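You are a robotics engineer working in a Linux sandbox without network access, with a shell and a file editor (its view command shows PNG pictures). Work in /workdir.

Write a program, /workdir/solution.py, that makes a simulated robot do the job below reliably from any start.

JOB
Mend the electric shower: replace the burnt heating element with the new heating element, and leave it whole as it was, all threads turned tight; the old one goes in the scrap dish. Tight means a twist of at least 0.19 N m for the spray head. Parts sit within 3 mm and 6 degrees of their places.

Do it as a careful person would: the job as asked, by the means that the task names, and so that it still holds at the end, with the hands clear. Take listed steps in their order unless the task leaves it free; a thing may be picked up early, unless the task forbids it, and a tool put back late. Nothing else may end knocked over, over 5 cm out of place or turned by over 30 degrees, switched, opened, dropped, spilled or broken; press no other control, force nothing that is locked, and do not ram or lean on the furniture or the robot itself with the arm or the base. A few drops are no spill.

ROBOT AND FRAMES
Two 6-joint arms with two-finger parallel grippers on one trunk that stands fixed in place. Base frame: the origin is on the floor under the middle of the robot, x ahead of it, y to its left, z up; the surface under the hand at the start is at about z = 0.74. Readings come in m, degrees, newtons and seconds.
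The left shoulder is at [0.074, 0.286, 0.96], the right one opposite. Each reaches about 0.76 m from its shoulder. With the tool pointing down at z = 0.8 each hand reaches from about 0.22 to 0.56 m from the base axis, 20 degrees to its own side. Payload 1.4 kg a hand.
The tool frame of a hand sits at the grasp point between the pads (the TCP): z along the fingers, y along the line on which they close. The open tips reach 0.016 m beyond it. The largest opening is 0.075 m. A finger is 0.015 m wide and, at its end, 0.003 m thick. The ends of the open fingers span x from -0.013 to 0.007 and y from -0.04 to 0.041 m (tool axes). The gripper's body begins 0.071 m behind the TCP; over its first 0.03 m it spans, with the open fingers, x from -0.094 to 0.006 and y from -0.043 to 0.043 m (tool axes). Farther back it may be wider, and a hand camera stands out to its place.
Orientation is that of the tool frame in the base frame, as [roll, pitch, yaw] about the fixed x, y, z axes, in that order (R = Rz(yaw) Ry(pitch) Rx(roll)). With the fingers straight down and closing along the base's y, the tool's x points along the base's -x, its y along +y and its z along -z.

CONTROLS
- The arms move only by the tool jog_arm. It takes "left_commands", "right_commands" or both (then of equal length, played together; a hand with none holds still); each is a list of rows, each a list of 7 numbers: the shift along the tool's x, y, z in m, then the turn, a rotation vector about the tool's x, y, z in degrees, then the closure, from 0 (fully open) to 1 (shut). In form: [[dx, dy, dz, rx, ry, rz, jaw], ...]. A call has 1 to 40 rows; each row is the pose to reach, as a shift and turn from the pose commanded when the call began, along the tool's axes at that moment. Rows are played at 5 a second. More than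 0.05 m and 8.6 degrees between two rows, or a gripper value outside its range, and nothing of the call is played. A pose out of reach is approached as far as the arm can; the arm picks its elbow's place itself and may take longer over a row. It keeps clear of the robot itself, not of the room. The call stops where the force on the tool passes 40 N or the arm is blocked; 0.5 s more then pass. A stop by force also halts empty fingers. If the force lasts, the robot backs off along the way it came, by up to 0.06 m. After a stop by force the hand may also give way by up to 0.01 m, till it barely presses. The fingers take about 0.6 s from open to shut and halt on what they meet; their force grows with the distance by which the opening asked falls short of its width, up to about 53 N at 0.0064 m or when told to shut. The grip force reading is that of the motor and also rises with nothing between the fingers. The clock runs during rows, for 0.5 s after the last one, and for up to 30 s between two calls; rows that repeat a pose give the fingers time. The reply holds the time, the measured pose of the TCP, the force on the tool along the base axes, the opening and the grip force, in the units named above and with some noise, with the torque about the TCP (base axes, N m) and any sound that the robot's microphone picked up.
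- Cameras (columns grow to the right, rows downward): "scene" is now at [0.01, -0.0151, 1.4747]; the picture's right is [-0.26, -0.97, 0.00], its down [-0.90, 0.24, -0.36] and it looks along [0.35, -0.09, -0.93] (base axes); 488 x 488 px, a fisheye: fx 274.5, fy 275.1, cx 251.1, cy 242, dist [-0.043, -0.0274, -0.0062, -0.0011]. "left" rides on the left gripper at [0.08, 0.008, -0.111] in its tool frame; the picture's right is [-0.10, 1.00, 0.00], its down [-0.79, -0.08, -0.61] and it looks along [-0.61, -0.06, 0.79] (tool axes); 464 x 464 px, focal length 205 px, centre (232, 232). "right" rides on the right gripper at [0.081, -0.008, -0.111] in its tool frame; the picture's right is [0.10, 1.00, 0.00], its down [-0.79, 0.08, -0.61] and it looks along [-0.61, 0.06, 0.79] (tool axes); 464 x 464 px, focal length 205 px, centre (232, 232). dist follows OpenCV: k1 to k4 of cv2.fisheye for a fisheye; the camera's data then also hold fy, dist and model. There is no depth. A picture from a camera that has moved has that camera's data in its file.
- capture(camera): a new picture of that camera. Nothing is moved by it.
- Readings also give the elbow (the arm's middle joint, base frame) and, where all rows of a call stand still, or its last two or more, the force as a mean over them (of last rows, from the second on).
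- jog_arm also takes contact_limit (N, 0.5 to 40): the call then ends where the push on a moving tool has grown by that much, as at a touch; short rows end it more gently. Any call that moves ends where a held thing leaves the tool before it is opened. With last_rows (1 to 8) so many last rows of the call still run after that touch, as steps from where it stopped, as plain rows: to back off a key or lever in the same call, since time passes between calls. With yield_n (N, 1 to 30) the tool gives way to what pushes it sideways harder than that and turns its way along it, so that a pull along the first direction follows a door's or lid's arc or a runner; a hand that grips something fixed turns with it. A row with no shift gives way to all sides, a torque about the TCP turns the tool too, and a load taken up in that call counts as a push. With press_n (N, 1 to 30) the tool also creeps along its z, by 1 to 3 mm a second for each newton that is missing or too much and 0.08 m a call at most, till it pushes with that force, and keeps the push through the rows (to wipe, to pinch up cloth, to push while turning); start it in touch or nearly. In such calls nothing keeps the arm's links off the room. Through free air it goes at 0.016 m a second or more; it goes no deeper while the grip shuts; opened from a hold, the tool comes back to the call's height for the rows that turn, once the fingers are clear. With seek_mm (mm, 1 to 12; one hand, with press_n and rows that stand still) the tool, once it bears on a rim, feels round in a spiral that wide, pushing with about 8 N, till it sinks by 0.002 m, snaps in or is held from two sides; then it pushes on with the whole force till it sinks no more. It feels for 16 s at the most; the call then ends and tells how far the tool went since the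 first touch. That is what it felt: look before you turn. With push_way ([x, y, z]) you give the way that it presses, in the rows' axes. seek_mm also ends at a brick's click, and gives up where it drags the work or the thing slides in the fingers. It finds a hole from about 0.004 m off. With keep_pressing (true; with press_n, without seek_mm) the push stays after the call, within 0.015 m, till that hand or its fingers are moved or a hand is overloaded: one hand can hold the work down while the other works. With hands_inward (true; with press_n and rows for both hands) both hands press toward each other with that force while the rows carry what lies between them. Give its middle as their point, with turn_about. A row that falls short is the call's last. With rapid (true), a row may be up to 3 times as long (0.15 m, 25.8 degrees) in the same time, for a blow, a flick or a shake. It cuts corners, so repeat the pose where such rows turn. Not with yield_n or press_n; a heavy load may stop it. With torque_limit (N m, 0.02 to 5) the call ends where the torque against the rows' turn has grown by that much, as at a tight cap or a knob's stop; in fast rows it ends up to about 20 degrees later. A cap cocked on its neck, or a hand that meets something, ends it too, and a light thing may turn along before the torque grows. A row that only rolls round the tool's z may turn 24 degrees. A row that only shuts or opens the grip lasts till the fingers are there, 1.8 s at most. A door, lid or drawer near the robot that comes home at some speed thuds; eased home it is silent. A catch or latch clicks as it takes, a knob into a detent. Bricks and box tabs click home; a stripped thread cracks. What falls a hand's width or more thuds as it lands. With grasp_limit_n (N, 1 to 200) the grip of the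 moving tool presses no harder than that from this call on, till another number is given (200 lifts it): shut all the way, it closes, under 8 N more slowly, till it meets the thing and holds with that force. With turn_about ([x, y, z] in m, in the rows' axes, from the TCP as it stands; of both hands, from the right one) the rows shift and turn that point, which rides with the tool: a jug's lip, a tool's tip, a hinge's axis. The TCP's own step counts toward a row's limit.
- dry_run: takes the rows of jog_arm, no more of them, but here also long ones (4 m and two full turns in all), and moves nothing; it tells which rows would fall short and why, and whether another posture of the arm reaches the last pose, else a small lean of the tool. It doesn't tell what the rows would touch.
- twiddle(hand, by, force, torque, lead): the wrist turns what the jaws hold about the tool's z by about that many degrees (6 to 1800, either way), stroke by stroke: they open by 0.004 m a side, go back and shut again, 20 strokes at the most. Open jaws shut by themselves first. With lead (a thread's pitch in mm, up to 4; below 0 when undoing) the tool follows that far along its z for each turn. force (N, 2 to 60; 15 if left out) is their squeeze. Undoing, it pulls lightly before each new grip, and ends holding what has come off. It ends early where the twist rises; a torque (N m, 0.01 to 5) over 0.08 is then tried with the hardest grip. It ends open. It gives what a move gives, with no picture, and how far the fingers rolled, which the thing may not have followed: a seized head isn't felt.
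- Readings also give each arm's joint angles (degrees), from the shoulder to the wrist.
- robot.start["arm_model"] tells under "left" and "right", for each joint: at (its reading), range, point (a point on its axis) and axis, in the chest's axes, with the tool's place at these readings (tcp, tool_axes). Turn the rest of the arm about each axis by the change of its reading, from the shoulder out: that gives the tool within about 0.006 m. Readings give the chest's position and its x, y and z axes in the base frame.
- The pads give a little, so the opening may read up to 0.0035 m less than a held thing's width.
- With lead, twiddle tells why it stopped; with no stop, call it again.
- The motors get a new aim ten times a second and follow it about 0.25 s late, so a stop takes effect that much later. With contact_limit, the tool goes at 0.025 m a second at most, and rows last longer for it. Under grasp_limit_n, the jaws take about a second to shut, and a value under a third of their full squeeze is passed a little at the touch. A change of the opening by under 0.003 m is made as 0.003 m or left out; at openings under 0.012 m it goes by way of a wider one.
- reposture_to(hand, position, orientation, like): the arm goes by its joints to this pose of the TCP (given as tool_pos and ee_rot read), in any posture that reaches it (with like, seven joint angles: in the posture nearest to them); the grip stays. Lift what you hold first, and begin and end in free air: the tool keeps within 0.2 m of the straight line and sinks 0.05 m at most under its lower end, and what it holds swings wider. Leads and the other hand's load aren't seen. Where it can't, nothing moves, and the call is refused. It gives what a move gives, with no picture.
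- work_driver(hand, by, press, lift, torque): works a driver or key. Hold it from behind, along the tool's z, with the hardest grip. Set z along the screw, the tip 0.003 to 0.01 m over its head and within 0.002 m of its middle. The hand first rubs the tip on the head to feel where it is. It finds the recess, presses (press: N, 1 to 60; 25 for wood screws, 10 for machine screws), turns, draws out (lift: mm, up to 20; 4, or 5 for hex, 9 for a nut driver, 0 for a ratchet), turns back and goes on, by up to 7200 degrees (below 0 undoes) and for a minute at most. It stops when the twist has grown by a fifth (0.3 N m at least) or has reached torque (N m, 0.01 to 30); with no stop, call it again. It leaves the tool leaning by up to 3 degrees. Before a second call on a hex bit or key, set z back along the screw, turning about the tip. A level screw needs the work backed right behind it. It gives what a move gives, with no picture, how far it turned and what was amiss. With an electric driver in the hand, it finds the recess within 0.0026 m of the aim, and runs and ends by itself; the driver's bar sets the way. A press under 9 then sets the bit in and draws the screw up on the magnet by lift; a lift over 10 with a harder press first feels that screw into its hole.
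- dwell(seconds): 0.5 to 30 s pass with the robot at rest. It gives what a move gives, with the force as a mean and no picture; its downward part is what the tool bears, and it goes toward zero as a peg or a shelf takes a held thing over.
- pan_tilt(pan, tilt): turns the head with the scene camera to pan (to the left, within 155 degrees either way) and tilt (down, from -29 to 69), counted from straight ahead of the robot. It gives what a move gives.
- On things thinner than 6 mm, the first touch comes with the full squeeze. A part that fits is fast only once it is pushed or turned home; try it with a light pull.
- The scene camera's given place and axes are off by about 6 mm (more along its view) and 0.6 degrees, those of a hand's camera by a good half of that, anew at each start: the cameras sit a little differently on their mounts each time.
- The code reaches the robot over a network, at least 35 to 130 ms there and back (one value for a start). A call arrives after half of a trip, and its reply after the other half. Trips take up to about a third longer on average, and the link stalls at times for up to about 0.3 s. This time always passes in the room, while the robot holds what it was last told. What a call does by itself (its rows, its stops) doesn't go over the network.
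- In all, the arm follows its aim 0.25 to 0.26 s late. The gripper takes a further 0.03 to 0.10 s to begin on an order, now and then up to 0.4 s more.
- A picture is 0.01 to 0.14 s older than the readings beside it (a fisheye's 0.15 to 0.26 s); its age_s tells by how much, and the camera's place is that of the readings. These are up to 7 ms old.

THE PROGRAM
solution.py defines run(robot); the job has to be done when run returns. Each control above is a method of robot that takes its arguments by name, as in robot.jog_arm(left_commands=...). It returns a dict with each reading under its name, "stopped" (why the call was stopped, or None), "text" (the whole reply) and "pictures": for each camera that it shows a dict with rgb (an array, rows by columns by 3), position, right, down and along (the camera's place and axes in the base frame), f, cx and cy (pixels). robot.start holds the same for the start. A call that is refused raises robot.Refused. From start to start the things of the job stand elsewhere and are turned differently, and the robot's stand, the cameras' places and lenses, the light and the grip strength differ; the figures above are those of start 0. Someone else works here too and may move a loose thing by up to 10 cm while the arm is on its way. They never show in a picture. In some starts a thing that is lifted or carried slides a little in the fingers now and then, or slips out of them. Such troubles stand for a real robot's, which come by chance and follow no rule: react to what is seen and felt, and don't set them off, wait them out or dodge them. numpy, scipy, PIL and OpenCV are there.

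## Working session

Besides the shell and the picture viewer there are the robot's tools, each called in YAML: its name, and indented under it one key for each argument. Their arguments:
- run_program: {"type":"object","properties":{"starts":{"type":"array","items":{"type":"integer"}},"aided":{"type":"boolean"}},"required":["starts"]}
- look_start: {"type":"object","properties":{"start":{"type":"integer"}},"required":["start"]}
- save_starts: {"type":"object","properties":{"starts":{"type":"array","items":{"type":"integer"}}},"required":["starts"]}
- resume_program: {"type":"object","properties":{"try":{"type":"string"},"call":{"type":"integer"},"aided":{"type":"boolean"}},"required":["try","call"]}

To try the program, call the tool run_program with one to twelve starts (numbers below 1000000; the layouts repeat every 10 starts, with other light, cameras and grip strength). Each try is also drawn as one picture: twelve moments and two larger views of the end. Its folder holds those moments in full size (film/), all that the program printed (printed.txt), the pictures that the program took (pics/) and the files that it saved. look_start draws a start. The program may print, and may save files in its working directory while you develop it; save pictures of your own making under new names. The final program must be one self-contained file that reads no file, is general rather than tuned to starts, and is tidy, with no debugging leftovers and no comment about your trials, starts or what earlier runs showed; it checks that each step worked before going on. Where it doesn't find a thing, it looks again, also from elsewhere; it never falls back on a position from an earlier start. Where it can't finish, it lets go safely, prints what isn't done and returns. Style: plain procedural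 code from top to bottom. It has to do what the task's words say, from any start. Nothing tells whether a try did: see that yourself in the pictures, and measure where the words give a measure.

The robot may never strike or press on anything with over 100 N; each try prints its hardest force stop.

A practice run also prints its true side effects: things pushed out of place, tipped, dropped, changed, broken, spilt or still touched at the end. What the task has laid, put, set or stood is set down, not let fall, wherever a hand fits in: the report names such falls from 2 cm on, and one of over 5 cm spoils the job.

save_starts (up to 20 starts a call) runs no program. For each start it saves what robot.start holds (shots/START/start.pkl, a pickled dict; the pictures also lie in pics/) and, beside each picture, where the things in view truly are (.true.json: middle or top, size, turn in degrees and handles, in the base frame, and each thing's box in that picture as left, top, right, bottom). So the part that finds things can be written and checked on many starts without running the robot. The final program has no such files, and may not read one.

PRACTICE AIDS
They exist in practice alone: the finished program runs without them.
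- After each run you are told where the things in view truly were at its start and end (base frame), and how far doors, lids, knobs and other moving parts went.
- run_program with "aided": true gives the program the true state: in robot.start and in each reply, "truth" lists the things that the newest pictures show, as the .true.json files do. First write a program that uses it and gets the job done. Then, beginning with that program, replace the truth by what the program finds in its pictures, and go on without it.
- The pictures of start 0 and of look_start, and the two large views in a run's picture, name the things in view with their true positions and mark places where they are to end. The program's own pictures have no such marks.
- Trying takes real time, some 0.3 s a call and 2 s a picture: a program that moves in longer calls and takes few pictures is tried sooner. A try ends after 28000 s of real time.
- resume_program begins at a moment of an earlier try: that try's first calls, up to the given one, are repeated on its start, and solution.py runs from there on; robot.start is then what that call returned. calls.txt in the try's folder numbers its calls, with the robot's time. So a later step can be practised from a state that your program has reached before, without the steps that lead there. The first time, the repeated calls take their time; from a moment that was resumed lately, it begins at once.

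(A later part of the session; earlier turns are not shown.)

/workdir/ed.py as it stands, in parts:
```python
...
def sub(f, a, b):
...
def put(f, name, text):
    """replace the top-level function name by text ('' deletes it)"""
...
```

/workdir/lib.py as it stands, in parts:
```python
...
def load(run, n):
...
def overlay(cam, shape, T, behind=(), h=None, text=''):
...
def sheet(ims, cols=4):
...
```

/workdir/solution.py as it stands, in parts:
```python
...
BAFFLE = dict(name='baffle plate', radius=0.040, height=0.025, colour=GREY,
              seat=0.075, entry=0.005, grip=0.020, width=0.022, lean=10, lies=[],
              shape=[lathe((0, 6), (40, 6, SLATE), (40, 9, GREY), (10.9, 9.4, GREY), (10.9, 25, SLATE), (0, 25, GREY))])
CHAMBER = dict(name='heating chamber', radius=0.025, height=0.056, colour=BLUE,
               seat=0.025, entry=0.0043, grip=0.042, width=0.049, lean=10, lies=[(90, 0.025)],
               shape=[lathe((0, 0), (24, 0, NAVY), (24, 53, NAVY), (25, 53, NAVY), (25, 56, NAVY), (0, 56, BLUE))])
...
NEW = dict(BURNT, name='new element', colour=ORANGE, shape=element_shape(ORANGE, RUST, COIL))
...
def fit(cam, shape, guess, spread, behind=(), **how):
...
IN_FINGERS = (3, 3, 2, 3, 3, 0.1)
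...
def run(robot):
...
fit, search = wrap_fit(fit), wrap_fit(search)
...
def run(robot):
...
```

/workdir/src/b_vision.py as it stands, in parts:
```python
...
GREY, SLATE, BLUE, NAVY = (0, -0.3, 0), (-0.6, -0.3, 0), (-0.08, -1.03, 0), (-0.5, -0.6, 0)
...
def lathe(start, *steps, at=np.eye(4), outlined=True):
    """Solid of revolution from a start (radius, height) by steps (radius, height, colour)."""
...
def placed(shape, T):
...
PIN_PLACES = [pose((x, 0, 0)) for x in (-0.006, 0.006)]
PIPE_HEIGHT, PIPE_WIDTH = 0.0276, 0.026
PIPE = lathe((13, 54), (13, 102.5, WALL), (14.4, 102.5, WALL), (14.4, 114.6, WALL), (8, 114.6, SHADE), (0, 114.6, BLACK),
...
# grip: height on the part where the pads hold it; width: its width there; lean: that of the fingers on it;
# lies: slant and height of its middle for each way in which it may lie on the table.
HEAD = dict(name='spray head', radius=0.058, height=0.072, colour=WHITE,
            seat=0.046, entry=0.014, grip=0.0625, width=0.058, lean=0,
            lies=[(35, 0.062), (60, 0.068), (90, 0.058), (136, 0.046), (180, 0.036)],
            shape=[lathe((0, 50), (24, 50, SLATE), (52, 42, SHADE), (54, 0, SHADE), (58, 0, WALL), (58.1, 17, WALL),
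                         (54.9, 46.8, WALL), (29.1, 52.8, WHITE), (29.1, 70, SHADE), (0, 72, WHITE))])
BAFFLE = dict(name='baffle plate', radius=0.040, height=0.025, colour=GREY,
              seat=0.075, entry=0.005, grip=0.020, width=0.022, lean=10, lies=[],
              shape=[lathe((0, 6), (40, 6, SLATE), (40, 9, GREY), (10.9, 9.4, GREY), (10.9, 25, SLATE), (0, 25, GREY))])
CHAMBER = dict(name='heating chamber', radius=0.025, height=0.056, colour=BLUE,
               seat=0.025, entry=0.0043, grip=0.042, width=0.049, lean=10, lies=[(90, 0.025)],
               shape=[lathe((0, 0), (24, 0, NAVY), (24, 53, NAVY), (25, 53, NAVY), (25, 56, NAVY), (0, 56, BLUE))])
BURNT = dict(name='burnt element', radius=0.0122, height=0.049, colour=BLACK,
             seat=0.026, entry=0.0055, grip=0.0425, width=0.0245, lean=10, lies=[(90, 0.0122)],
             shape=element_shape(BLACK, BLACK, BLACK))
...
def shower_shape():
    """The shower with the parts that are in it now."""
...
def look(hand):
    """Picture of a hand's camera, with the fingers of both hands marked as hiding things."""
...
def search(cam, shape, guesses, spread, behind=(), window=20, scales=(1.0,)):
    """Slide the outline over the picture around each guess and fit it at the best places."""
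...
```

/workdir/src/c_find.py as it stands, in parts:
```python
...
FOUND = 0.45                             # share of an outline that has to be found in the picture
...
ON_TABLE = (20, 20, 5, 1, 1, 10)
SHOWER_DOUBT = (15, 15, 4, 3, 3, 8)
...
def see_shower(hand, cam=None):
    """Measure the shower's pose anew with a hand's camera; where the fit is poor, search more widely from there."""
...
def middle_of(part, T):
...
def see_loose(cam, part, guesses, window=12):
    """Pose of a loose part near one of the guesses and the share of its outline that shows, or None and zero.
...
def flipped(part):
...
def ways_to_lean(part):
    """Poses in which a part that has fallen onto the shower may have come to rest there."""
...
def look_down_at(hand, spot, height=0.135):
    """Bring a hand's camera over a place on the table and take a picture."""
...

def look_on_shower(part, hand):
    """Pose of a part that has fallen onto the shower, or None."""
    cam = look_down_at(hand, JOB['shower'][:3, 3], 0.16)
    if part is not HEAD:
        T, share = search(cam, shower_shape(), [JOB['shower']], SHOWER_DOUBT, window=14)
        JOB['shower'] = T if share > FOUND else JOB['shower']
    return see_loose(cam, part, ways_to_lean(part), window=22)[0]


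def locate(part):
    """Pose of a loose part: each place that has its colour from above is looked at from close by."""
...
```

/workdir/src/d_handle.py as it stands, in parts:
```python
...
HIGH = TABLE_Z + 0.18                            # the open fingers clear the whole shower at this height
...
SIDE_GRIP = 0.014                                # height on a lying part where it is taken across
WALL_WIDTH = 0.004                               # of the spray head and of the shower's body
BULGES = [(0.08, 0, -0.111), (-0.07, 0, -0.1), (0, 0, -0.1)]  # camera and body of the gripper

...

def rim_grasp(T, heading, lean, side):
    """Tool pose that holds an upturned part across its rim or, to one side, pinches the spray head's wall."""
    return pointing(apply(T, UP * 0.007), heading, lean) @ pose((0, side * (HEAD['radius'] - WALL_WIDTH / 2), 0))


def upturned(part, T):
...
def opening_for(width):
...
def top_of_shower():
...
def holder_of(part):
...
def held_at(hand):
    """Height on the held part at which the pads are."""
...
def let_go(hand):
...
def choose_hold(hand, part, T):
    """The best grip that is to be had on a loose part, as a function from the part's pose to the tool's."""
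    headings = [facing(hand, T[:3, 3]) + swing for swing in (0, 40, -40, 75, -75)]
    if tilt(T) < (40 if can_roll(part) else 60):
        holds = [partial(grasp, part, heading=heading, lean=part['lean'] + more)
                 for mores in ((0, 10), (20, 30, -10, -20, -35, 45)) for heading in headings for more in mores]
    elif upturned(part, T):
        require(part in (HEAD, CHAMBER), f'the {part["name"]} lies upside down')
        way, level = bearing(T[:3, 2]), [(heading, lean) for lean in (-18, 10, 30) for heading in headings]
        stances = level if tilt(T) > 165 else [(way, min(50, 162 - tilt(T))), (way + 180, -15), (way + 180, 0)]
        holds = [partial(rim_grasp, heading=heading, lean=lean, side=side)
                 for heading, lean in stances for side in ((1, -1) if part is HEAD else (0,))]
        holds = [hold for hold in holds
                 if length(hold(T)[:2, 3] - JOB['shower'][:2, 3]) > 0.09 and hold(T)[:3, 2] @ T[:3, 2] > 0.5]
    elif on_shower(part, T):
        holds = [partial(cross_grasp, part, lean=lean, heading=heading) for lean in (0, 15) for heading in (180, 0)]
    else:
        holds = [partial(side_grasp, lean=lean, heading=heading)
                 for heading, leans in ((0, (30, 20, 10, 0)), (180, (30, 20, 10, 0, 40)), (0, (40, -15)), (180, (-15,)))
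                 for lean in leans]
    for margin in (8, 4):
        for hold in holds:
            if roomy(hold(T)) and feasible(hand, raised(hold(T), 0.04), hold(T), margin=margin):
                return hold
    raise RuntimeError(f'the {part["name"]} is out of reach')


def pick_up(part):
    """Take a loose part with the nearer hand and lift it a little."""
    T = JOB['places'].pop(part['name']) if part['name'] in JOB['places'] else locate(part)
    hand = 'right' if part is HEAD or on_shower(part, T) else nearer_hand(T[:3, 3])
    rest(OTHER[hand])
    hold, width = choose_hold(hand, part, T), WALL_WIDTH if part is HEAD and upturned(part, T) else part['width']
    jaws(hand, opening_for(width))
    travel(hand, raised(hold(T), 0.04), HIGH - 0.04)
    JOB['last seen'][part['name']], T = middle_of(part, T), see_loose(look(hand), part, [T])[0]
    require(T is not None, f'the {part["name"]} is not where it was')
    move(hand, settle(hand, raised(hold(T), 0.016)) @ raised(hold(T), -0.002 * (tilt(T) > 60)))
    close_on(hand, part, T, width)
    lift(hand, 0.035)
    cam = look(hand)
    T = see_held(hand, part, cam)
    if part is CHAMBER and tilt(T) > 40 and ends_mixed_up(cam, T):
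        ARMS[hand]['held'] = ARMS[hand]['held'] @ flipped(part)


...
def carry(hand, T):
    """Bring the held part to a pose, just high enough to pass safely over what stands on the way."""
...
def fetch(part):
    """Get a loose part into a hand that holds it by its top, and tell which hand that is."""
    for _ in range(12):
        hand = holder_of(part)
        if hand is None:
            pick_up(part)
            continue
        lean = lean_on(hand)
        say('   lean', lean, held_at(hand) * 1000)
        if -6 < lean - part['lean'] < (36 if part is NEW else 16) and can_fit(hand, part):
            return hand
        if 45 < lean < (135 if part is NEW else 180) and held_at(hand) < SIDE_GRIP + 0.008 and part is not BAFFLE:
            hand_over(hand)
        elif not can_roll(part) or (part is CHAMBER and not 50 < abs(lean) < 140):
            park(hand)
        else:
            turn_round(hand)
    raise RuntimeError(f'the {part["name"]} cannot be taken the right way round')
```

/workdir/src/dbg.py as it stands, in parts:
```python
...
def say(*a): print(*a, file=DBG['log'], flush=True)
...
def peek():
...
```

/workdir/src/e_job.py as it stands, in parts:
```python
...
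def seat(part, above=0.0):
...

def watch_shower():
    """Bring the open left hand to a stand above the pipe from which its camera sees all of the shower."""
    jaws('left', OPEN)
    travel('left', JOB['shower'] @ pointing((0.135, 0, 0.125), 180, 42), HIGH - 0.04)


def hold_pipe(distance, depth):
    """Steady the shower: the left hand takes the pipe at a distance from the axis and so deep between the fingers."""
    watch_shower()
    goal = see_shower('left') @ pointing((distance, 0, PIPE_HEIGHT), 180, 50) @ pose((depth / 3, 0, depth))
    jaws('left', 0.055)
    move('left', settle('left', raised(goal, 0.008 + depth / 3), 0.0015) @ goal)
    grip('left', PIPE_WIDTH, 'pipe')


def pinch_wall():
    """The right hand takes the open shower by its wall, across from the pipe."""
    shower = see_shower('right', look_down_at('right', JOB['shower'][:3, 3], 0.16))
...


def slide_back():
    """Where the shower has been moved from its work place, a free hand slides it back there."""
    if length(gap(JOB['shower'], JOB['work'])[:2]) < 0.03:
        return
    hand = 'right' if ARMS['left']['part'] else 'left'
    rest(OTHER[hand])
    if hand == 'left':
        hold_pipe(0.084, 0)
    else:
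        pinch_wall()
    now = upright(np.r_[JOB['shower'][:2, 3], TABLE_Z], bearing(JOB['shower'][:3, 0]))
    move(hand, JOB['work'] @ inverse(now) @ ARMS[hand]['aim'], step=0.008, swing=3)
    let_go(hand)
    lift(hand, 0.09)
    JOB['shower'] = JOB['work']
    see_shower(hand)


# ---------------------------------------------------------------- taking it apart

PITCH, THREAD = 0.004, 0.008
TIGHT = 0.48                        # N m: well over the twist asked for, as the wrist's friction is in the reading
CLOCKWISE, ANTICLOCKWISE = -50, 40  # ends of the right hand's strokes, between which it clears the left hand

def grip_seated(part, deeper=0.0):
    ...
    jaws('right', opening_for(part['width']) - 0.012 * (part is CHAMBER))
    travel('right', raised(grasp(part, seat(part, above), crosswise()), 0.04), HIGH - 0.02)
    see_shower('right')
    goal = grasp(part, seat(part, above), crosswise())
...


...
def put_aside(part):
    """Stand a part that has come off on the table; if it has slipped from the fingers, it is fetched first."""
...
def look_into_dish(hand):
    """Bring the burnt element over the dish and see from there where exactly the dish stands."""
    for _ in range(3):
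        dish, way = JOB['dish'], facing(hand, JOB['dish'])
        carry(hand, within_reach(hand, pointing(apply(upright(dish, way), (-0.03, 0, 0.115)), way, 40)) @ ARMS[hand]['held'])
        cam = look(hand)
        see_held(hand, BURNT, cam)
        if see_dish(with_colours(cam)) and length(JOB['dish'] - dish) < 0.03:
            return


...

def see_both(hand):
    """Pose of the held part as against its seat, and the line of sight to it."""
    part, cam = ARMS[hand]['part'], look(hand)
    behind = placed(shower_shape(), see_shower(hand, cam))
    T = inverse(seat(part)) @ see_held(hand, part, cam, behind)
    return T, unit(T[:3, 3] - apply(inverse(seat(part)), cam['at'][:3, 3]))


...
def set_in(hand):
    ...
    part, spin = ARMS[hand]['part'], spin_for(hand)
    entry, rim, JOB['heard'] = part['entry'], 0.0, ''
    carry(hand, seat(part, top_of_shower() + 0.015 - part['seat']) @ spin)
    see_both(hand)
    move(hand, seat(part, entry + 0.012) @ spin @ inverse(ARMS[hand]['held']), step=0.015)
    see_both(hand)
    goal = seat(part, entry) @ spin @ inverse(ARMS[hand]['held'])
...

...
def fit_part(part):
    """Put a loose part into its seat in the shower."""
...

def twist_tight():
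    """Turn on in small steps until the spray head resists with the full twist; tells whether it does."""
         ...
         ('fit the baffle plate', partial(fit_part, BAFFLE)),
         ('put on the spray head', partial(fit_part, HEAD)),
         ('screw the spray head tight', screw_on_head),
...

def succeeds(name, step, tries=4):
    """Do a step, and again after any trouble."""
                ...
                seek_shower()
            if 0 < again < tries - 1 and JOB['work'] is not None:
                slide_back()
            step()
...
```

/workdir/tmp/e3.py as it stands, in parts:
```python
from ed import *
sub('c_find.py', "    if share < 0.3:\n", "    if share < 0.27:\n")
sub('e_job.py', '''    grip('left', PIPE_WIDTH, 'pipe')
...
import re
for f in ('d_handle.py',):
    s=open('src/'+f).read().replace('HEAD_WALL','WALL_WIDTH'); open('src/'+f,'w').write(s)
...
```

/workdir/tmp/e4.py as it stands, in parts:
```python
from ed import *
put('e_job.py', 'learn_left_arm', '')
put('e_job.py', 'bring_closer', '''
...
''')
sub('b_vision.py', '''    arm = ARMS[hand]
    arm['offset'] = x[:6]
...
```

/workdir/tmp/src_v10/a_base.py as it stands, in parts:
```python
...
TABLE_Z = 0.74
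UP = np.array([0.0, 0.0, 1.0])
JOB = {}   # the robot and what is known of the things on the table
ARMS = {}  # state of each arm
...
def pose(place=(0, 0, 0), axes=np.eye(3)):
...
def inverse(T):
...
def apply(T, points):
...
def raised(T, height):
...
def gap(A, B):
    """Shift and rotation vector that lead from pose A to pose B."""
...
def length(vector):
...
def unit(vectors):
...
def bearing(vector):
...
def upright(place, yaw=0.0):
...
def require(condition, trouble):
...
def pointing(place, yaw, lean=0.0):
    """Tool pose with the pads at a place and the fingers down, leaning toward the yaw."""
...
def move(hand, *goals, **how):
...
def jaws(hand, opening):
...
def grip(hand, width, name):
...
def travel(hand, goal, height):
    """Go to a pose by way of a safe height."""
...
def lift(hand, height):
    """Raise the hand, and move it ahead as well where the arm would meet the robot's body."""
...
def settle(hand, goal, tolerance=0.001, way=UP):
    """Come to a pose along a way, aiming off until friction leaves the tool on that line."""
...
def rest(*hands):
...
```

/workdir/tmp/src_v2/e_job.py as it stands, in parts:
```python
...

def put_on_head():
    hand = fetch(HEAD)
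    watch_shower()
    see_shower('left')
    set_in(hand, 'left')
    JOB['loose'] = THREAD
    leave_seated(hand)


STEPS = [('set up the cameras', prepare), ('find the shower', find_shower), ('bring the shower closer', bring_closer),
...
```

View /workdir/tmp/m.png

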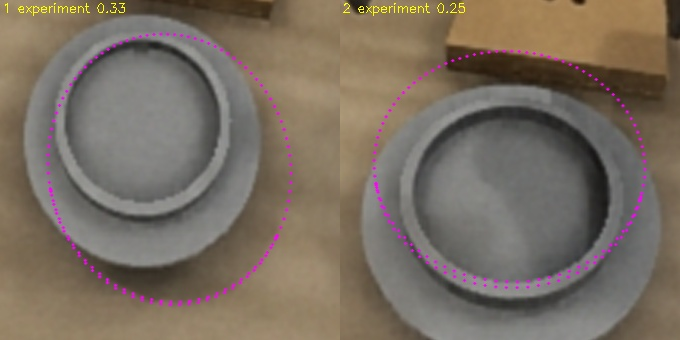

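```bash
cd /workdir && rm -rf runs/04* runs/05[1-6]* runs/05[89]* runs/06* runs/07[0-2]* && cp -r src tmp/src_v11 && cat ed.py && python3 - <<'E'
from ed import *
# 1: the shower has to stand at its work place
sub('e_job.py', '''def watch_shower():''', '''def displaced():
    return JOB['work'] is not None and length(gap(JOB['shower'], JOB['work']) * (1, 1, 0, 0, 0, 0.06)) > 0.03


def see_at_work(hand, cam=None):
    """Measure the shower's pose before working on it; it has to have stayed at its work place."""
    before = JOB['shower']
    require(length(gap(before, see_shower(hand, cam))[:2]) < 0.018 and not displaced(), 'the shower has been moved')
    return JOB['shower']


def watch_shower():''')
sub('e_job.py', "goal = see_shower('left') @ pointing((distance", "goal = see_at_work('left') @ pointing((distance")
sub('e_job.py', '''HIGH - 0.02)
    see_shower('right')''', '''HIGH - 0.02)
    see_at_work('right')''')
sub('e_job.py', "placed(shower_shape(), see_shower(hand, cam))", "placed(shower_shape(), see_at_work(hand, cam))")
s=open('src/e_job.py').read()
a=s.index('def pinch_wall():'); b=s.index('# ---------------------------------------------------------------- taking it apart')
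s=s[:a]+'''def slide_back():
    """A free hand slides the shower back to its work place: the left one by the pipe, the right one by the wall."""
    if ARMS['left']['part'] is None:
        hand, hold, width = 'left', pointing((0.092, 0, PIPE_HEIGHT), 180, 27), PIPE_WIDTH
    else:
        hand, hold, width = 'right', pointing((-0.0514, 0, 0.054), -90, 20), WALL_WIDTH
    for _ in range(3):
        before = JOB['shower']
        shower = see_shower(hand, look_down_at(hand, before[:3, 3], 0.16))
        if length(gap(before, shower)[:2]) < 0.012:
            break
    jaws(hand, opening_for(width))
    travel(hand, raised(shower @ hold, 0.06), HIGH - 0.02)
    move(hand, settle(hand, raised(shower @ hold, 0.018), 0.002) @ shower @ hold)
    grip(hand, width, 'shower')
    now = upright(np.r_[shower[:2, 3], TABLE_Z], bearing(shower[:3, 0]))
    move(hand, JOB['work'] @ inverse(now) @ ARMS[hand]['aim'], step=0.008, swing=3)
    let_go(hand)
    JOB['shower'] = JOB['work']
    lift(hand, 0.09)


'''+s[b:]
open('src/e_job.py','w').write(s)
sub('e_job.py', "def succeeds(name, step, tries=4):", "def succeeds(name, step, tries=6):")
sub('e_job.py', """            if 0 < again < tries - 1 and JOB['work'] is not None:
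                slide_back()""", """            if again and displaced():
                slide_back()""")
# 2: set_in
sub('e_job.py', '''def see_both(hand):
    """Pose of the held part as against its seat, and the line of sight to it."""''', '''def see_both(hand, within=0.012):
    """Pose of the held part as against its seat, over which it has to be, and the line of sight to it."""''')
sub('e_job.py', '''    return T, unit(T[:3, 3] - apply(inverse(seat(part))''', '''    require(length(T[:2, 3]) < within, f'the {part["name"]} is not over its seat')
    return T, unit(T[:3, 3] - apply(inverse(seat(part))''')
sub('e_job.py', '''    entry, rim, JOB['heard'] = part['entry'], 0.0, ''
    carry(hand, seat(part, top_of_shower() + 0.015 - part['seat']) @ spin)
    see_both(hand)
    move(hand, seat(part, entry + 0.012) @ spin @ inverse(ARMS[hand]['held']), step=0.015)
''', '''    entry, clear, rim, JOB['heard'] = part['entry'], top_of_shower() + 0.015 - part['seat'], 0.0, ''
    carry(hand, seat(part, clear) @ spin)
    see_both(hand, within=0.04)
    move(hand, *(seat(part, above) @ spin @ inverse(ARMS[hand]['held']) for above in (clear, entry + 0.012)), step=0.015)
''')
# 4: pick_up looks again while the part is not where expected
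sub('d_handle.py', '''    travel(hand, raised(hold(T), 0.04), HIGH - 0.04)
    JOB['last seen'][part['name']], T = middle_of(part, T), see_loose(look(hand), part, [T])[0]
    require(T is not None, f'the {part["name"]} is not where it was')
''', '''    for _ in range(3):
        travel(hand, raised(hold(T), 0.04), HIGH - 0.04)
        expected = JOB['last seen'][part['name']] = middle_of(part, T)
        T, _ = see_loose(look(hand), part, [T])
        require(T is not None, f'the {part["name"]} is not where it was')
        if length(middle_of(part, T) - expected) < 0.015:
            break
''')
E
grep -n "def hook_on_head" -A16 src/e_job.py; grep -h "set_in" runs/073_*/log.txt | grep "below rim" | awk '{print}' | sed 's/ \+/ /g' | sort -k2,2 | awk 'NR%6==0' | head -20
```

```text
import re
def sub(f, a, b):
    f = '/workdir/src/' + f; s = open(f).read(); assert s.count(a) == 1, (f, a, s.count(a)); open(f, 'w').write(s.replace(a, b))
def put(f, name, text):
    """replace the top-level function name by text ('' deletes it)"""
    f = '/workdir/src/' + f; s = open(f).read()
    m = re.search(r'^def ' + name + r'\(.*?(?=^\S|\Z)', s, re.S | re.M); assert m, name
    tail = s[m.end():]
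    open(f, 'w').write(s[:m.start()] + (text.strip('\n') + ('\n\n\n' if tail else '\n') if text else '') + tail)
344:def hook_on_head():
345-    """Put the spray head over the body: tilted, so that its edge hooks over the rim, then level.
346-
347-    The head hides the shower from its own hand's camera, so the left one watches.
348-    """
349-    spin = spin_for('right')
350-    for aside, beyond in ((0, 0), (0.002, 0.002), (-0.002, 0.002), (0, -0.002), (0.003, 0), (-0.003, 0)):
351-        carry('right', JOB['shower'] @ pose((-0.16, 0, 0.08)) @ spin)
352-        watch_shower()
353-        behind = placed(shower_shape(), see_shower('left'))
354-        carry('right', seat(HEAD, 0.03) @ spin)
355-        hold = spin @ inverse(see_offered('left', 'right', look('left'), behind)) @ tool('right')
356-
357-        def at(x, z, slant):
358-            return seat(HEAD, z) @ pose((x + beyond, aside, 0)) @ turn('y', slant) @ hold
359-
360-        aim_off = settle('right', at(0.006, 0.026, 6))
 set_in baffle plate 0 [-0.2 0.4 -1. ] yaw0.0 tilt[ 0.1 -0.2] below rim 0.0
 set_in heating chamber 0 [ 0.3 -0.3 -0.9] yaw0.0 tilt[-0.5 0.7] below rim 0.0
 set_in heating chamber 0 [ 0.6 -0.9 -1.5] yaw-0.0 tilt[-0.2 0.3] below rim 0.0
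 set_in new element 0 [ 0.4 -2.3 4.7] yaw-0.1 tilt[0.1 0.6] below rim 0.0
 set_in new element 0 [0.6 0.7 5.3] yaw0.1 tilt[-0.6 0.7] below rim 0.0
 set_in new element 1 [ 0.9 -0.6 4.7] yaw0.2 tilt[-0.4 0.1] below rim 0.2
 set_in new element 1 [-0.5 0.3 4.5] yaw0.4 tilt[-1. 0.5] below rim 0.0
 set_in new element 10 [0. 0.7 4.8] yaw-0.2 tilt[0.6 0.1] below rim 0.3
 set_in new element 12 [-0.2 -0.2 4.9] yaw-0.3 tilt[ 0.7 -1. ] below rim 0.3
 set_in new element 14 [-0.2 1. 4.8] yaw-3.3 tilt[0.1 0. ] below rim 0.3
 set_in new element 2 [ 0.4 -0.5 4.6] yaw-0.1 tilt[0.2 0.3] below rim 1.4
 set_in new element 2 [0.5 0.4 4.6] yaw-0.3 tilt[-0.1 0.5] below rim 0.0
 set_in new element 3 [0.1 0.7 4.8] yaw-0.3 tilt[0.6 0.3] below rim 0.1
 set_in new element 4 [-0.7 0.4 0.2] yaw-0.1 tilt[-0.3 -0.2] below rim 6.0
 set_in new element 5 [ 1.6 -0. 2.5] yaw0.1 tilt[-0.4 -0.1] below rim 5.5
 set_in new element 6 [0.9 0.5 4.7] yaw0.1 tilt[-0. 0.1] below rim 0.4
 set_in new element 8 [0.7 1.5 4.7] yaw0.3 tilt[-0.1 0.9] below rim 0.2
```

```bash
cd /workdir && for d in runs/073_* runs/076_*; do echo -n "$d: "; grep "set_in new element" $d/log.txt | wc -l; done | tr '\n' ';'; echo; grep -h "Trouble" runs/057_*/printed.txt runs/073_*/printed.txt | sort | uniq -c; f=$(grep -l "set_in new element 14" runs/073_*/log.txt | head -1); echo $f; grep -E "set_in new element|pins" $f | cut -c1-150
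```

```text
runs/073_start203: 2;runs/073_start204: 6;runs/073_start205: 2;runs/073_start206: 1;runs/073_start207: 6;runs/073_start208: 5;runs/073_start209: 48;runs/073_start210: 2;runs/073_start211: 5;runs/073_start212: 5;runs/073_start218: 0;runs/073_start98: 1;runs/076_start220: 0;runs/076_start221: 3;runs/076_start222: 2;runs/076_start223: 6;runs/076_start224: 1;runs/076_start225: 2;runs/076_start226: 5;runs/076_start228: 1;
      1 Trouble in the step "fit the baffle plate": the fingers missed the baffle plate
      3 Trouble in the step "fit the new element": a place is out of reach of the left hand
      1 Trouble in the step "fit the new element": the fingers missed the new element
      1 Trouble in the step "fit the new element": the left hand does not see the shower where it was
      3 Trouble in the step "fit the new element": the new element does not go into its seat
      1 Trouble in the step "fit the new element": the new element is not where it was
      1 Trouble in the step "fit the new element": the right hand does not see the shower where it was
      2 Trouble in the step "let go": there is no free place within reach
      1 Trouble in the step "put on the spray head": the spray head is not where it was
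      1 Trouble in the step "put the shower back": a move was stopped: stopped in row 14 (right hand): the held thing left the tool; the commanded pose is now the measured one
      1 Trouble in the step "put the shower back": a move was stopped: stopped in row 5 (right hand): the held thing left the tool; the commanded pose is now the measured one
      1 Trouble in the step "put the shower back": the right hand does not see the shower where it was
      1 Trouble in the step "take off the baffle plate": a move was stopped: stopped in row 26 (right hand): the held thing left the tool; the commanded pose is now the measured one
      1 Trouble in the step "take off the heating chamber": the heating chamber has slipped out of the fingers
      1 Trouble in the step "take off the spray head": a move was stopped: stopped in row 10 (right hand): the held thing left the tool; the commanded pose is now the measured one
      3 Trouble in the step "take off the spray head": the spray head is not to be found
runs/073_start209/log.txt
  #218 t296 fit_part/measure_pins/carry r n24 p[458.9 -43.5 934.9] lag[-0.9 -1.4  0.8][ 0.1 -0.1 -0.4] F[-4.4, -0.9, 0.7] T[-0.02, 0.03, -0.06] w0.023
v37 fit_part/measure_pins/see_held share 0.61 [449.5  -1.9 910.4] yaw106.5 tilt[ -0.9 -55.9]
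  #220 t297 fit_part/measure_pins/jaws l n1 p[262.6 341.8 982.1] lag[ 1.4 -0.3  1.1][-0.1 -0.4 -0.3] F[-0.8, -0.5, -0.5] T[-0.03, 0.0, 0.01] w0.0748 
  #221 t302 fit_part/measure_pins l n24 p[447.5 -24.2 983.6] lag[-1.6  1.7  2.5][-0.2 -0.4  0.1] F[-1.1, 0.9, 0.6] T[0.02, -0.02, -0.04] w0.0748 
v38 fit_part/measure_pins/see_offered share 0.92 [452.2  -8.7 910.2] yaw106.5 tilt[ -1.  -55.9]
   pins 112.0 [-41.9 -48. ] -68.740746
v39 pins share 0.00 [452.2  -8.7 910.2] yaw-174.9 tilt[ -1.  -55.9]
  #223 t303 fit_part/measure_pins l n2 p[450.4  36.8 979.6] lag[ 1.5  2.1 -0.6][0.2 0.5 0.2] F[2.3, -0.5, 0.5] T[0.0, -0.01, 0.05] w0.0748 
  #224 t308 measure_pins/rest/travel l n21 p[261.7 342.8 979.8] lag[ 0.5  0.7 -1.2][ 0.  -0.2 -0.5] F[-0.2, -0.2, 1.0] T[-0.02, -0.02, -0.01] w0.0748 
  #235 t325 fit_part/measure_pins/carry r n21 p[460.8 -42.7 935.4] lag[ 1.  -0.6  1.3][ 0.3 -0.8 -0.5] F[-2.5, -0.2, 1.4] T[0.0, -0.04, -0.04] w0.0238
v43 fit_part/measure_pins/see_held share 0.61 [451.9  -0.9 911.1] yaw-174.9 tilt[ -1.3 -55.9]
  #237 t326 fit_part/measure_pins/jaws l n1 p[261.2 343.5 980. ] lag[-0.5  0.4 -1.9][-0.   0.  -0.1] F[0.5, 0.2, 0.7] T[0.02, -0.02, 0.0] w0.0748 
  #238 t331 fit_part/measure_pins l n23 p[450.3 -23.3 981.9] lag[-1.   1.8  0.3][ 0.3 -0.2  0. ] F[-1.7, 0.5, -0.2] T[0.0, 0.01, -0.02] w0.0748 
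v44 fit_part/measure_pins/see_offered share 0.92 [454.3  -7.5 910.2] yaw-175.0 tilt[ -1.3 -56. ]
   pins 179.5 [-48.  -39.6] -68.24497
v45 pins share 0.00 [454.3  -7.5 910.2] yaw4.9 tilt[ -1.3 -56. ]
  #240 t333 fit_part/measure_pins l n3 p[453.8  35.5 977.7] lag[ 2.2 -0.  -3.4][0.1 0.3 0.2] F[1.1, -0.4, 0.6] T[0.03, -0.01, 0.04] w0.0748 
  #241 t338 measure_pins/rest/travel l n22 p[260.1 341.2 979.2] lag[-1.1 -0.9 -1.8][ 0.  -0.2 -0.4] F[-0.6, -0.5, 0.3] T[-0.01, -0.07, -0.03] w0.0748 
   set_in new element 0 [-1.1 -1.5  4.6] yaw-0.1 tilt[-0.4  1. ] below rim 0.0
   set_in new element 1 [0.6 0.9 4.8] yaw-0.7 tilt[0.  1.3] below rim 0.1
   set_in new element 2 [ 0.3 -0.1  4.4] yaw0.4 tilt[-0.3 -0.9] below rim 0.1
   set_in new element 3 [0.3 0.3 4.6] yaw4.7 tilt[0.1 0.2] below rim 0.0
   set_in new element 4 [0.1 0.1 4.7] yaw-3.2 tilt[0.2 0.3] below rim 0.0
   set_in new element 5 [0.3 0.3 4.6] yaw-1.4 tilt[-0.1  0.1] below rim 0.0
   set_in new element 6 [ 0.6 -0.1  4.7] yaw-0.2 tilt[-0.4  0. ] below rim 0.1
   set_in new element 7 [0.1 0.6 4.7] yaw4.5 tilt[-0.2  0.4] below rim 0.1
   set_in new element 8 [-0.5  0.8  4.7] yaw-3.1 tilt[0.3 0.4] below rim 0.3
   set_in new element 9 [0.6 0.9 4.6] yaw-1.4 tilt[ 0.5 -0.6] below rim 0.2
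   set_in new element 10 [ 1.3 -0.6  4.5] yaw-0.0 tilt[-0.2 -0.3] below rim 0.4
   set_in new element 11 [0.4 0.9 4.7] yaw-0.3 tilt[-0.   0.7] below rim 0.2
   set_in new element 12 [-0.5 -0.7  4.5] yaw-0.1 tilt[-0.1 -0.6] below rim 0.3
   set_in new element 13 [0.4 0.9 4.6] yaw0.1 tilt[0.  0.7] below rim 0.3
   set_in new element 14 [-0.2  0.5  4.8] yaw-0.6 tilt[-0.6  0.1] below rim 0.1
   set_in new element 15 [-0.2  0.8  4.8] yaw-0.1 tilt[-0.5 -0.2] below rim 0.3
  #301 t415 fit_part/measure_pins/carry r n17 p[458.9 -40.7 935.6] lag[-0.9  1.4  1.5][ 0.1 -0.3 -0. ] F[-1.5, 0.7, 1.1] T[-0.03, 0.01, -0.07] w0.0238
v90 fit_part/measure_pins/see_held share 0.58 [449.8   0.7 911. ] yaw3.4 tilt[ -1.9 -55.9]
v91 fit_part/measure_pins/see_held share 0.60 [449.4   0.9 911.3] yaw4.9 tilt[ -1. -56.]
  #303 t416 fit_part/measure_pins/jaws l n1 p[259.9 341.7 979.7] lag[-0.4  0.6 -1.6][-0.   0.  -0.1] F[-0.3, -0.5, -0.5] T[-0.01, 0.01, -0.01] w0.0748
  #304 t421 fit_part/measure_pins l n25 p[450.8 -20.6 982.3] lag[1.9 2.6 0.9][-0.2 -0.2 -0. ] F[-2.7, 0.8, 0.0] T[0.0, -0.02, -0.01] w0.0748 
v92 fit_part/measure_pins/see_offered share 0.84 [450.9  -1.7 910. ] yaw3.5 tilt[ -1.9 -55.9]
   pins 3.5 [-49.6 -41.3] -68.746346
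v93 pins share 0.00 [450.9  -1.7 910. ] yaw4.4 tilt[ -1.9 -55.9]
  #306 t422 fit_part/measure_pins l n3 p[451.1  39.  977.8] lag[ 1.3  1.6 -2.9][0.1 0.4 0.2] F[2.2, 0.0, -1.3] T[0.02, -0.03, 0.04] w0.0748 
  #307 t428 measure_pins/rest/travel l n22 p[260.  341.3 981.6] lag[-1.2 -0.8  0.6][-0.1 -0.3 -0.5] F[-2.1, -1.6, -1.6] T[0.0, -0.03, 0.0] w0.0748 
   set_in new element 0 [ 0.3 -2.   4.5] yaw0.0 tilt[-0.9  0.9] below rim 0.0
   set_in new element 1 [-0.5  0.3  4.5] yaw0.4 tilt[-1.   0.5] below rim 0.0
   set_in new element 2 [-0.9  1.4  4.8] yaw0.2 tilt[0.5 0.4] below rim 0.0
   set_in new element 3 [-0.5 -0.6  4.6] yaw4.3 tilt[ 0.4 -0.5] below rim 0.5
   set_in new element 4 [0.3 0.7 4.7] yaw-3.2 tilt[1.1 0.3] below rim 0.0
   set_in new element 5 [ 1.9 -0.3  4.8] yaw-1.7 tilt[-0.6  0.5] below rim 0.3
   set_in new element 6 [0.9 0.5 4.7] yaw0.1 tilt[-0.   0.1] below rim 0.4
   set_in new element 7 [0.2 0.5 4.5] yaw0.1 tilt[-0.8 -0.4] below rim 0.2
   set_in new element 8 [-1.3  1.5  4.9] yaw-0.1 tilt[0.3 0.3] below rim 0.3
   set_in new element 9 [-1.2 -0.9  4.8] yaw-0.3 tilt[-0.2 -0. ] below rim 0.5
   set_in new element 10 [0.2 0.6 4.8] yaw4.7 tilt[0.3 0.2] below rim 0.5
   set_in new element 11 [0.3 1.1 4.8] yaw-2.9 tilt[0.9 0.1] below rim 0.4
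   set_in new element 12 [ 1.2 -0.4  4.5] yaw-1.6 tilt[-0.6 -1.2] below rim 0.6
   set_in new element 13 [1.8 1.1 4.7] yaw-0.0 tilt[0.3 0.6] below rim 0.3
   set_in new element 14 [0.2 0.9 4.9] yaw-0.1 tilt[-0.2  0.9] below rim 0.3
   set_in new element 15 [-0.5 -0.4  4.7] yaw0.0 tilt[-0.7 -0.7] below rim 0.5
  #368 t507 fit_part/measure_pins/carry r n17 p[458.2 -40.3 936.3] lag[-1.6  1.8  2.2][ 0.2 -0.2  0.1] F[-2.3, 0.5, 1.0] T[-0.04, -0.01, -0.02] w0.023
v142 fit_part/measure_pins/see_held share 0.59 [449.    1.1 912.1] yaw4.0 tilt[ -1.4 -56. ]
v143 fit_part/measure_pins/see_held share 0.58 [448.7   1.3 912.3] yaw4.9 tilt[ -0.8 -56.1]
  #370 t508 fit_part/measure_pins/jaws l n1 p[259.2 341.1 981.7] lag[-0.9 -0.4 -1.8][-0.1  0.2 -0. ] F[-0.2, -0.3, -0.4] T[-0.01, 0.0, 0.03] w0.0748 
  #371 t514 fit_part/measure_pins l n23 p[445.3 -24.4 982.4] lag[-3.1 -0.9 -0.1][-0.  -0.2  0. ] F[-2.6, 1.1, 0.0] T[-0.04, 0.0, -0.04] w0.0748 
v144 fit_part/measure_pins/see_offered share 0.90 [449.6  -2.5 911.6] yaw3.9 tilt[ -1.4 -56. ]
   pins 4.5 [-45.7 -37.3] -68.16751
v145 pins share 0.00 [449.6  -2.5 911.6] yaw5.1 tilt[ -1.4 -56. ]
  #373 t515 fit_part/measure_pins l n2 p[448.6  37.8 978.6] lag[-0.3  0.7 -3.8][-0.   0.5 -0.1] F[-2.9, 1.1, 0.0] T[-0.01, -0.04, 0.03] w0.0748 
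  #374 t520 measure_pins/rest/travel l n21 p[260.8 342.1 980.7] lag[-0.4 -0.  -0.3][-0.1  0.  -0.3] F[1.1, -0.3, -0.1] T[-0.03, -0.05, 0.01] w0.0748 
   set_in new element 0 [ 0.4 -2.3  4.7] yaw-0.1 tilt[0.1 0.6] below rim 0.0
   set_in new element 1 [ 0.9 -0.6  4.7] yaw0.2 tilt[-0.4  0.1] below rim 0.2
   set_in new element 2 [0.5 0.4 4.6] yaw-0.3 tilt[-0.1  0.5] below rim 0.0
   set_in new element 3 [0.1 0.7 4.8] yaw-0.3 tilt[0.6 0.3] below rim 0.1
   set_in new element 4 [ 0.7 -0.1  4.8] yaw0.3 tilt[ 0.  -0.3] below rim 0.1
   set_in new element 5 [0.1 0.4 5. ] yaw0.1 tilt[1.2 0.1] below rim 0.2
   set_in new element 6 [-0.3  0.1  4.7] yaw-0.2 tilt[-1.1 -0.5] below rim 0.0
   set_in new element 7 [-0.2 -0.   4.5] yaw0.1 tilt[-0.8  0.1] below rim 0.5
   set_in new element 8 [0.7 1.5 4.7] yaw0.3 tilt[-0.1  0.9] below rim 0.2
   set_in new element 9 [-0.1  0.2  4.5] yaw0.2 tilt[-0.7 -0.1] below rim 0.7
   set_in new element 10 [0.  0.7 4.8] yaw-0.2 tilt[0.6 0.1] below rim 0.3
   set_in new element 11 [-0.6  0.7  5.1] yaw0.3 tilt[ 1.7 -0.2] below rim 0.4
   set_in new element 12 [-0.2 -0.2  4.9] yaw-0.3 tilt[ 0.7 -1. ] below rim 0.3
   set_in new element 13 [ 2.2 -0.   5. ] yaw4.3 tilt[-0.2  0.5] below rim 0.4
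   set_in new element 14 [-0.2  1.   4.8] yaw-3.3 tilt[0.1 0. ] below rim 0.3
   set_in new element 15 [ 0.3 -0.2  5. ] yaw-1.0 tilt[ 0.2 -0.5] below rim 0.4
```

```bash
cd /workdir && cat lib.py | head -40; cat > tmp/t5.py <<'E'
import subprocess; subprocess.run('python3 mk.py final',shell=True)
from lib import *
import glob,re
import solution as S
from solution import *
for d in sorted(glob.glob('runs/073_*')+glob.glob('runs/076_*')):
    for l in open(d+'/log.txt'):
        m=re.match(r'v(\d+) (\S*hook_on_head/see_shower) share ([\d.]+)',l)
        if m:
            r=pickle.load(open(f'{d}/v{int(m.group(1)):03d}.pkl','rb'))
            cam=dict(at=r['at'],any_light=False,f=r['f'],centre=r['centre'],image=cv2.GaussianBlur(r['pic']['rgb'].astype(np.float32),(0,0),0.6)+12,hidden=cv2.imdecode(r['hidden'],0))
            JOB.update(shower=r['T'],fitted=[NEW,CHAMBER],loose=0)
            T,share=fit(cam,BAFFLE['shape'],seat(BAFFLE),IN_FINGERS,placed(shower_shape(),JOB['shower']))
            g=gap(seat(BAFFLE),T)
            print(d[5:],m.group(1),m.group(3),round(share,2),(g[:3]*1000).round(1),np.degrees(g[3:]).round(1))
E
python3 - < tmp/t5.py
```

```text
import glob, pickle, sys
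def say(*a): pass
def shot(*a): pass
exec(''.join(open(f).read() for f in sorted(glob.glob('/workdir/src/[a-z]_*.py'))))
np.set_printoptions(precision=1, suppress=True, linewidth=200)
def load(run, n):
    d = pickle.load(open(glob.glob(f'/workdir/runs/{run}*/v{n:03d}.pkl')[0], 'rb'))
    cam = dict(any_light=False, at=d['at'], f=d['f'], centre=d['centre'], data=d['pic'], hidden=cv2.imdecode(d['hidden'], 0),
               image=cv2.GaussianBlur(d['pic']['rgb'].astype(np.float32), (0, 0), 0.6) + 12)
    return cam, d
def crop(img, c, h, size=340):
    sc = size / 2 / h
    return cv2.warpAffine(img, np.array([[sc, 0, -(c[0] - h) * sc], [0, sc, -(c[1] - h) * sc]]), (size, size), flags=cv2.INTER_CUBIC)
def overlay(cam, shape, T, behind=(), h=None, text=''):
    uv = outline(cam, placed(shape, T), behind)[1]
    c = (uv.min(0) + uv.max(0)) / 2; h = h or max(35, (uv.max(0) - uv.min(0)).max() / 2 + 12)
    im = crop(np.clip(cam['image'][:, :, ::-1] - 12, 0, 255).astype(np.uint8), c, h)
    for u in (uv - c + h) * 170 / h: cv2.circle(im, tuple(int(round(x * 8)) for x in u), 7, (255, 0, 255), -1, cv2.LINE_AA, 3)
    im = np.ascontiguousarray(im[::-1, ::-1]); cv2.putText(im, text, (2, 12), 0, 0.42, (0, 255, 255), 1)
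    return im
def sheet(ims, cols=4):
    ims = list(ims)
    while len(ims) % cols: ims.append(ims[0] * 0)
    cv2.imwrite('/workdir/tmp/m.png', np.vstack([np.hstack(ims[i:i + cols]) for i in range(0, len(ims), cols)]))
073_start203 73 0.63 0.76 [-0.5 -2.  -0.7] [0.1 1.1 0. ]
073_start204 86 0.71 0.82 [ 0.5 -1.9 -0.8] [-0.1  0.2 -0. ]
073_start205 84 0.58 0.73 [-0.3 -3.1 -0.9] [-0.3  1.7 -0. ]
073_start205 85 0.58 0.73 [-0.3 -3.1 -0.8] [-0.4  1.7 -0. ]
073_start206 91 0.68 0.79 [ 0.  -2.9 -0.8] [-0.3  0.1 -0. ]
073_start206 94 0.66 0.8 [ 0.1 -2.3 -0.7] [0.1 0.  0. ]
073_start206 97 0.66 0.75 [ 0.2 -2.7 -0.7] [-0.3 -0.4  0. ]
073_start207 88 0.63 0.76 [-0.  -2.8 -1. ] [-0.4  1.  -0. ]
073_start208 97 0.69 0.86 [-0.2 -3.1 -0.8] [-0.4  0.1  0. ]
073_start210 72 0.70 0.79 [-0.3 -3.5 -1.2] [-0.2  0.9  0. ]
073_start211 84 0.68 0.74 [-0.4 -2.  -0.7] [-0.1  0.3  0. ]
073_start212 79 0.66 0.77 [-0.2 -2.4 -0.7] [-0.3  0.  -0. ]
073_start98 81 0.68 0.78 [-0.7 -2.3 -0.8] [0. 0. 0.]
076_start221 137 0.17 0.39 [-1.9  0.7 -1.7] [ 4.5 -1.6 -0. ]
076_start221 138 0.65 0.75 [-0.2 -3.  -1.2] [-0.6  0.5  0. ]
076_start221 144 0.62 0.35 [ 0.5 -0.3 -0.2] [ 3.4  1.6 -0. ]
076_start222 120 0.18 0.35 [-0.6 -0.5  0.5] [2.  0.6 0. ]
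076_start222 121 0.50 0.89 [-0.3 -0.9 -0.3] [-1.5  0.9 -0. ]
076_start223 120 0.61 0.79 [ 0.5 -1.3 -1.3] [0.3 0.7 0. ]
076_start224 130 0.67 0.8 [-0.2 -1.3 -0.4] [-0.7  0.4  0. ]
076_start225 95 0.39 0.67 [-1.6  3.2  1.2] [ 0.2  0.6 -0. ]
076_start225 96 0.71 0.84 [ 0.1 -1.9 -0.6] [-0.6  0.1 -0. ]
076_start225 99 0.70 0.82 [-0.2 -2.6 -1.1] [0.6 0.1 0. ]
076_start226 138 0.34 0.61 [-2.4 -0.1 -1.1] [3.9 1.5 0. ]
076_start226 139 0.61 0.92 [-0.5 -1.3 -0.4] [0.2 0.6 0. ]
076_start228 132 0.26 0.61 [ 3.6  1.7 -1.3] [3.5 1.8 0. ]
076_start228 133 0.65 0.9 [ 0.6 -1.  -0.2] [-0.4  0.4 -0. ]
076_start228 136 0.70 0.78 [-0.2 -2.5 -0.7] [-0.1 -0.6 -0. ]
076_start228 141 0.60 0.39 [-0.1 -0.6  1.7] [ 2.4 -0.1 -0. ]
```

```bash
cd /workdir && cat > tmp/t4.py <<'E'
from lib import *
ims=[]
JOB.update(fitted=[],loose=0)
for n in (1,2):
    cam,d=load('077',n)
    for ro,ri,h in ((28,25,0),(28.5,25.5,0),(27.5,25.2,0),(28,25.3,2),(28,25.3,-2)):
        shape=[lathe((0,6),(ri,6,GREY),(ri,h,SLATE),(ro,h,GREY),(ro,6,SLATE),(40,6,GREY),(40,9,GREY),(10.9,9.4,GREY),(10.9,25,SLATE),(0,25,GREY))]
        T,s=search(cam,shape,[upright((0.407,-0.255,TABLE_Z))@flipped(BAFFLE)],ON_TABLE,window=22)
        print(n,ro,ri,h,round(s,2),T[:3,3]*1000)
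        if h==0 and ro>=28: ims.append(overlay(cam,shape,T,text=f'{ro} {ri}'))
sheet(ims)
E
python3 - < tmp/t4.py
```

```text
1 28 25 0 0.66 [ 389.2 -258.1  764.3]
1 28.5 25.5 0 0.77 [ 388.3 -258.2  763.5]
1 27.5 25.2 0 0.68 [ 389.2 -258.1  763.9]
1 28 25.3 2 0.66 [ 389.2 -258.1  763.6]
1 28 25.3 -2 0.69 [ 387.3 -258.4  764.2]
2 28 25 0 0.63 [ 388.4 -258.1  764.4]
2 28.5 25.5 0 0.72 [ 386.7 -258.4  764.3]
2 27.5 25.2 0 0.65 [ 388.4 -258.1  764.1]
2 28 25.3 2 0.56 [ 387.6 -258.3  763.1]
2 28 25.3 -2 0.64 [ 385.6 -258.6  764.4]
```

View /workdir/tmp/m.png

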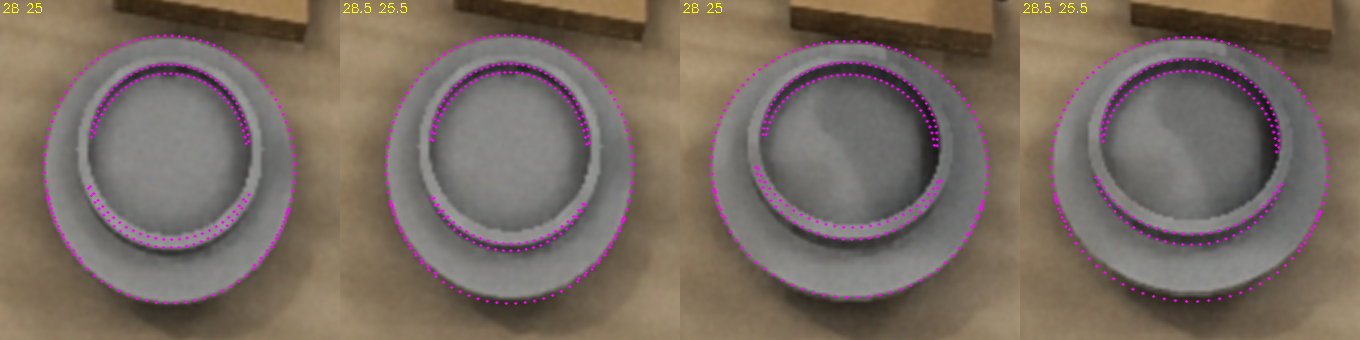

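```bash
cd /workdir && python3 - <<'E'
from ed import *
sub('b_vision.py', '''# lies: slant and height''', '''# rim: the same height and width for the part upside down;
# lies: slant and height''')
sub('b_vision.py', "grip=0.0625, width=0.058, lean=0,\n", "grip=0.0625, width=0.058, lean=0, rim=(0.007, WALL_WIDTH),\n")
sub('b_vision.py', '''width=0.022, lean=10, lies=[],
              shape=[lathe((0, 6), (40, 6, SLATE), (40, 9, GREY), (10.9, 9.4, GREY), (10.9, 25, SLATE), (0, 25, GREY))])''',
'''width=0.022, lean=10, rim=(-0.002, 0.0585),
              lies=[(151, 0.016), (180, 0.0125)],
              shape=[lathe((0, 6), (26, 6, GREY), (26, 0, SLATE), (29.2, 0, GREY), (29.2, 6, SLATE), (40, 6, GREY),
                           (40, 9, GREY), (10.9, 9.4, GREY), (10.9, 25, SLATE), (0, 25, GREY))])''')
sub('b_vision.py', "width=0.049, lean=10, lies", "width=0.049, lean=10, rim=(0.007, 0.049), lies")
sub('b_vision.py', "width=0.0245, lean=10, lies", "width=0.0245, lean=10, rim=(0.014, 0.0245), lies")
sub('b_vision.py', "PIPE_HEIGHT, PIPE_WIDTH = 0.0276, 0.026", "PIPE_HEIGHT, PIPE_WIDTH, WALL_WIDTH = 0.0276, 0.026, 0.004")
sub('d_handle.py', "WALL_WIDTH = 0.004                               # of the spray head and of the shower's body\n", "")
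put('d_handle.py', 'rim_grasp', '''
def rim_grasp(part, T, heading, lean, side):
    """Tool pose that holds an upturned part across its rim or, to one side, pinches its wall."""
    return pointing(apply(T, UP * part['rim'][0]), heading, lean) @ pose((0, side * (part['radius'] - WALL_WIDTH / 2), 0))
''')
sub('d_handle.py', '''        require(part in (HEAD, CHAMBER), f'the {part["name"]} lies upside down')\n''', '')
sub('d_handle.py', "partial(rim_grasp, heading", "partial(rim_grasp, part, heading")
sub('d_handle.py', "WALL_WIDTH if part is HEAD and upturned(part, T) else part['width']", "part['rim'][1] if upturned(part, T) else part['width']")
sub('d_handle.py', " and held_at(hand) < SIDE_GRIP + 0.008 and part is not BAFFLE:", " and held_at(hand) < min(SIDE_GRIP + 0.008, part['grip'] - 0.01):")
sub('e_job.py', '''        behind = placed(shower_shape(), see_shower('left'))
''', '''        cam = look('left')
        behind = placed(shower_shape(), see_at_work('left', cam))
        check_baffle(cam)
''')
sub('e_job.py', '''def hook_on_head():''', '''def check_baffle(cam):
    """The baffle plate only lies on the chamber; where it is not seen there, it counts as loose again."""
    JOB['fitted'].remove(BAFFLE)
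    JOB['last seen'][BAFFLE['name']] = seat(BAFFLE)[:3, 3]
    T, share = fit(cam, BAFFLE['shape'], seat(BAFFLE), IN_FINGERS, placed(shower_shape(), JOB['shower']))
    require(share > 0.5 and length(gap(seat(BAFFLE), T)[:3]) < 0.007, 'the baffle plate does not lie in its place')
    JOB['fitted'].append(BAFFLE)


def hook_on_head():''')
sub('e_job.py', '''def twist_tight():''', '''def put_on_head():
    """If the baffle plate has been knocked off meanwhile, it is fitted again first."""
    if BAFFLE not in JOB['fitted'] and holder_of(HEAD):
        put_aside(HEAD)
    fit_part(BAFFLE)
    fit_part(HEAD)


def twist_tight():''')
sub('e_job.py', "partial(fit_part, HEAD)", "put_on_head")
put('c_find.py', 'look_on_shower', '''
def look_on_shower(part, hand):
    """Pose of a part that has fallen onto the shower, or None. The spray head may hide all of the shower."""
    cam = look_down_at(hand, JOB['shower'][:3, 3], 0.16)
    if part is not HEAD:
        T, share = search(cam, shower_shape(), [JOB['shower']], SHOWER_DOUBT, window=14)
        JOB.update(shower=T if share > FOUND else JOB['shower'], lost=share < 0.25)
        require(not JOB['lost'], 'the shower is not where it was')
    return see_loose(cam, part, ways_to_lean(part), window=22)[0]
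''')
E
cat > tmp/x12.py <<'E'
def experiment():
    if BAFFLE in JOB['fitted']: JOB['fitted'].remove(BAFFLE)
    JOB['work'] = None
    say(JOB['places'].keys(), [p['name'] for p in JOB['fitted']])
    JOB['places'].pop(BAFFLE['name'], None)
    succeeds('x', lambda: put_aside(BAFFLE), 3); rest('left', 'right'); peek()
E
python3 mk.py from=076_start228:end exp=tmp/x12.py; cat runs/076_start228/printed.txt | tail -8 | cut -c1-200
```

```text
resume 076_start228 call 734
shove [ 82. -57.   0.]
Trouble in the step "fit the baffle plate": the right hand does not see the shower where it was
shove [ 73. -68.   0.]
Trouble in the step "put on the spray head": a place is out of reach of the right hand
shove [-13.  48.   0.]
shove [-83. -56.   0.]
Trouble in the step "put the shower back": the right hand does not see the shower where it was
The shower is mended.
```

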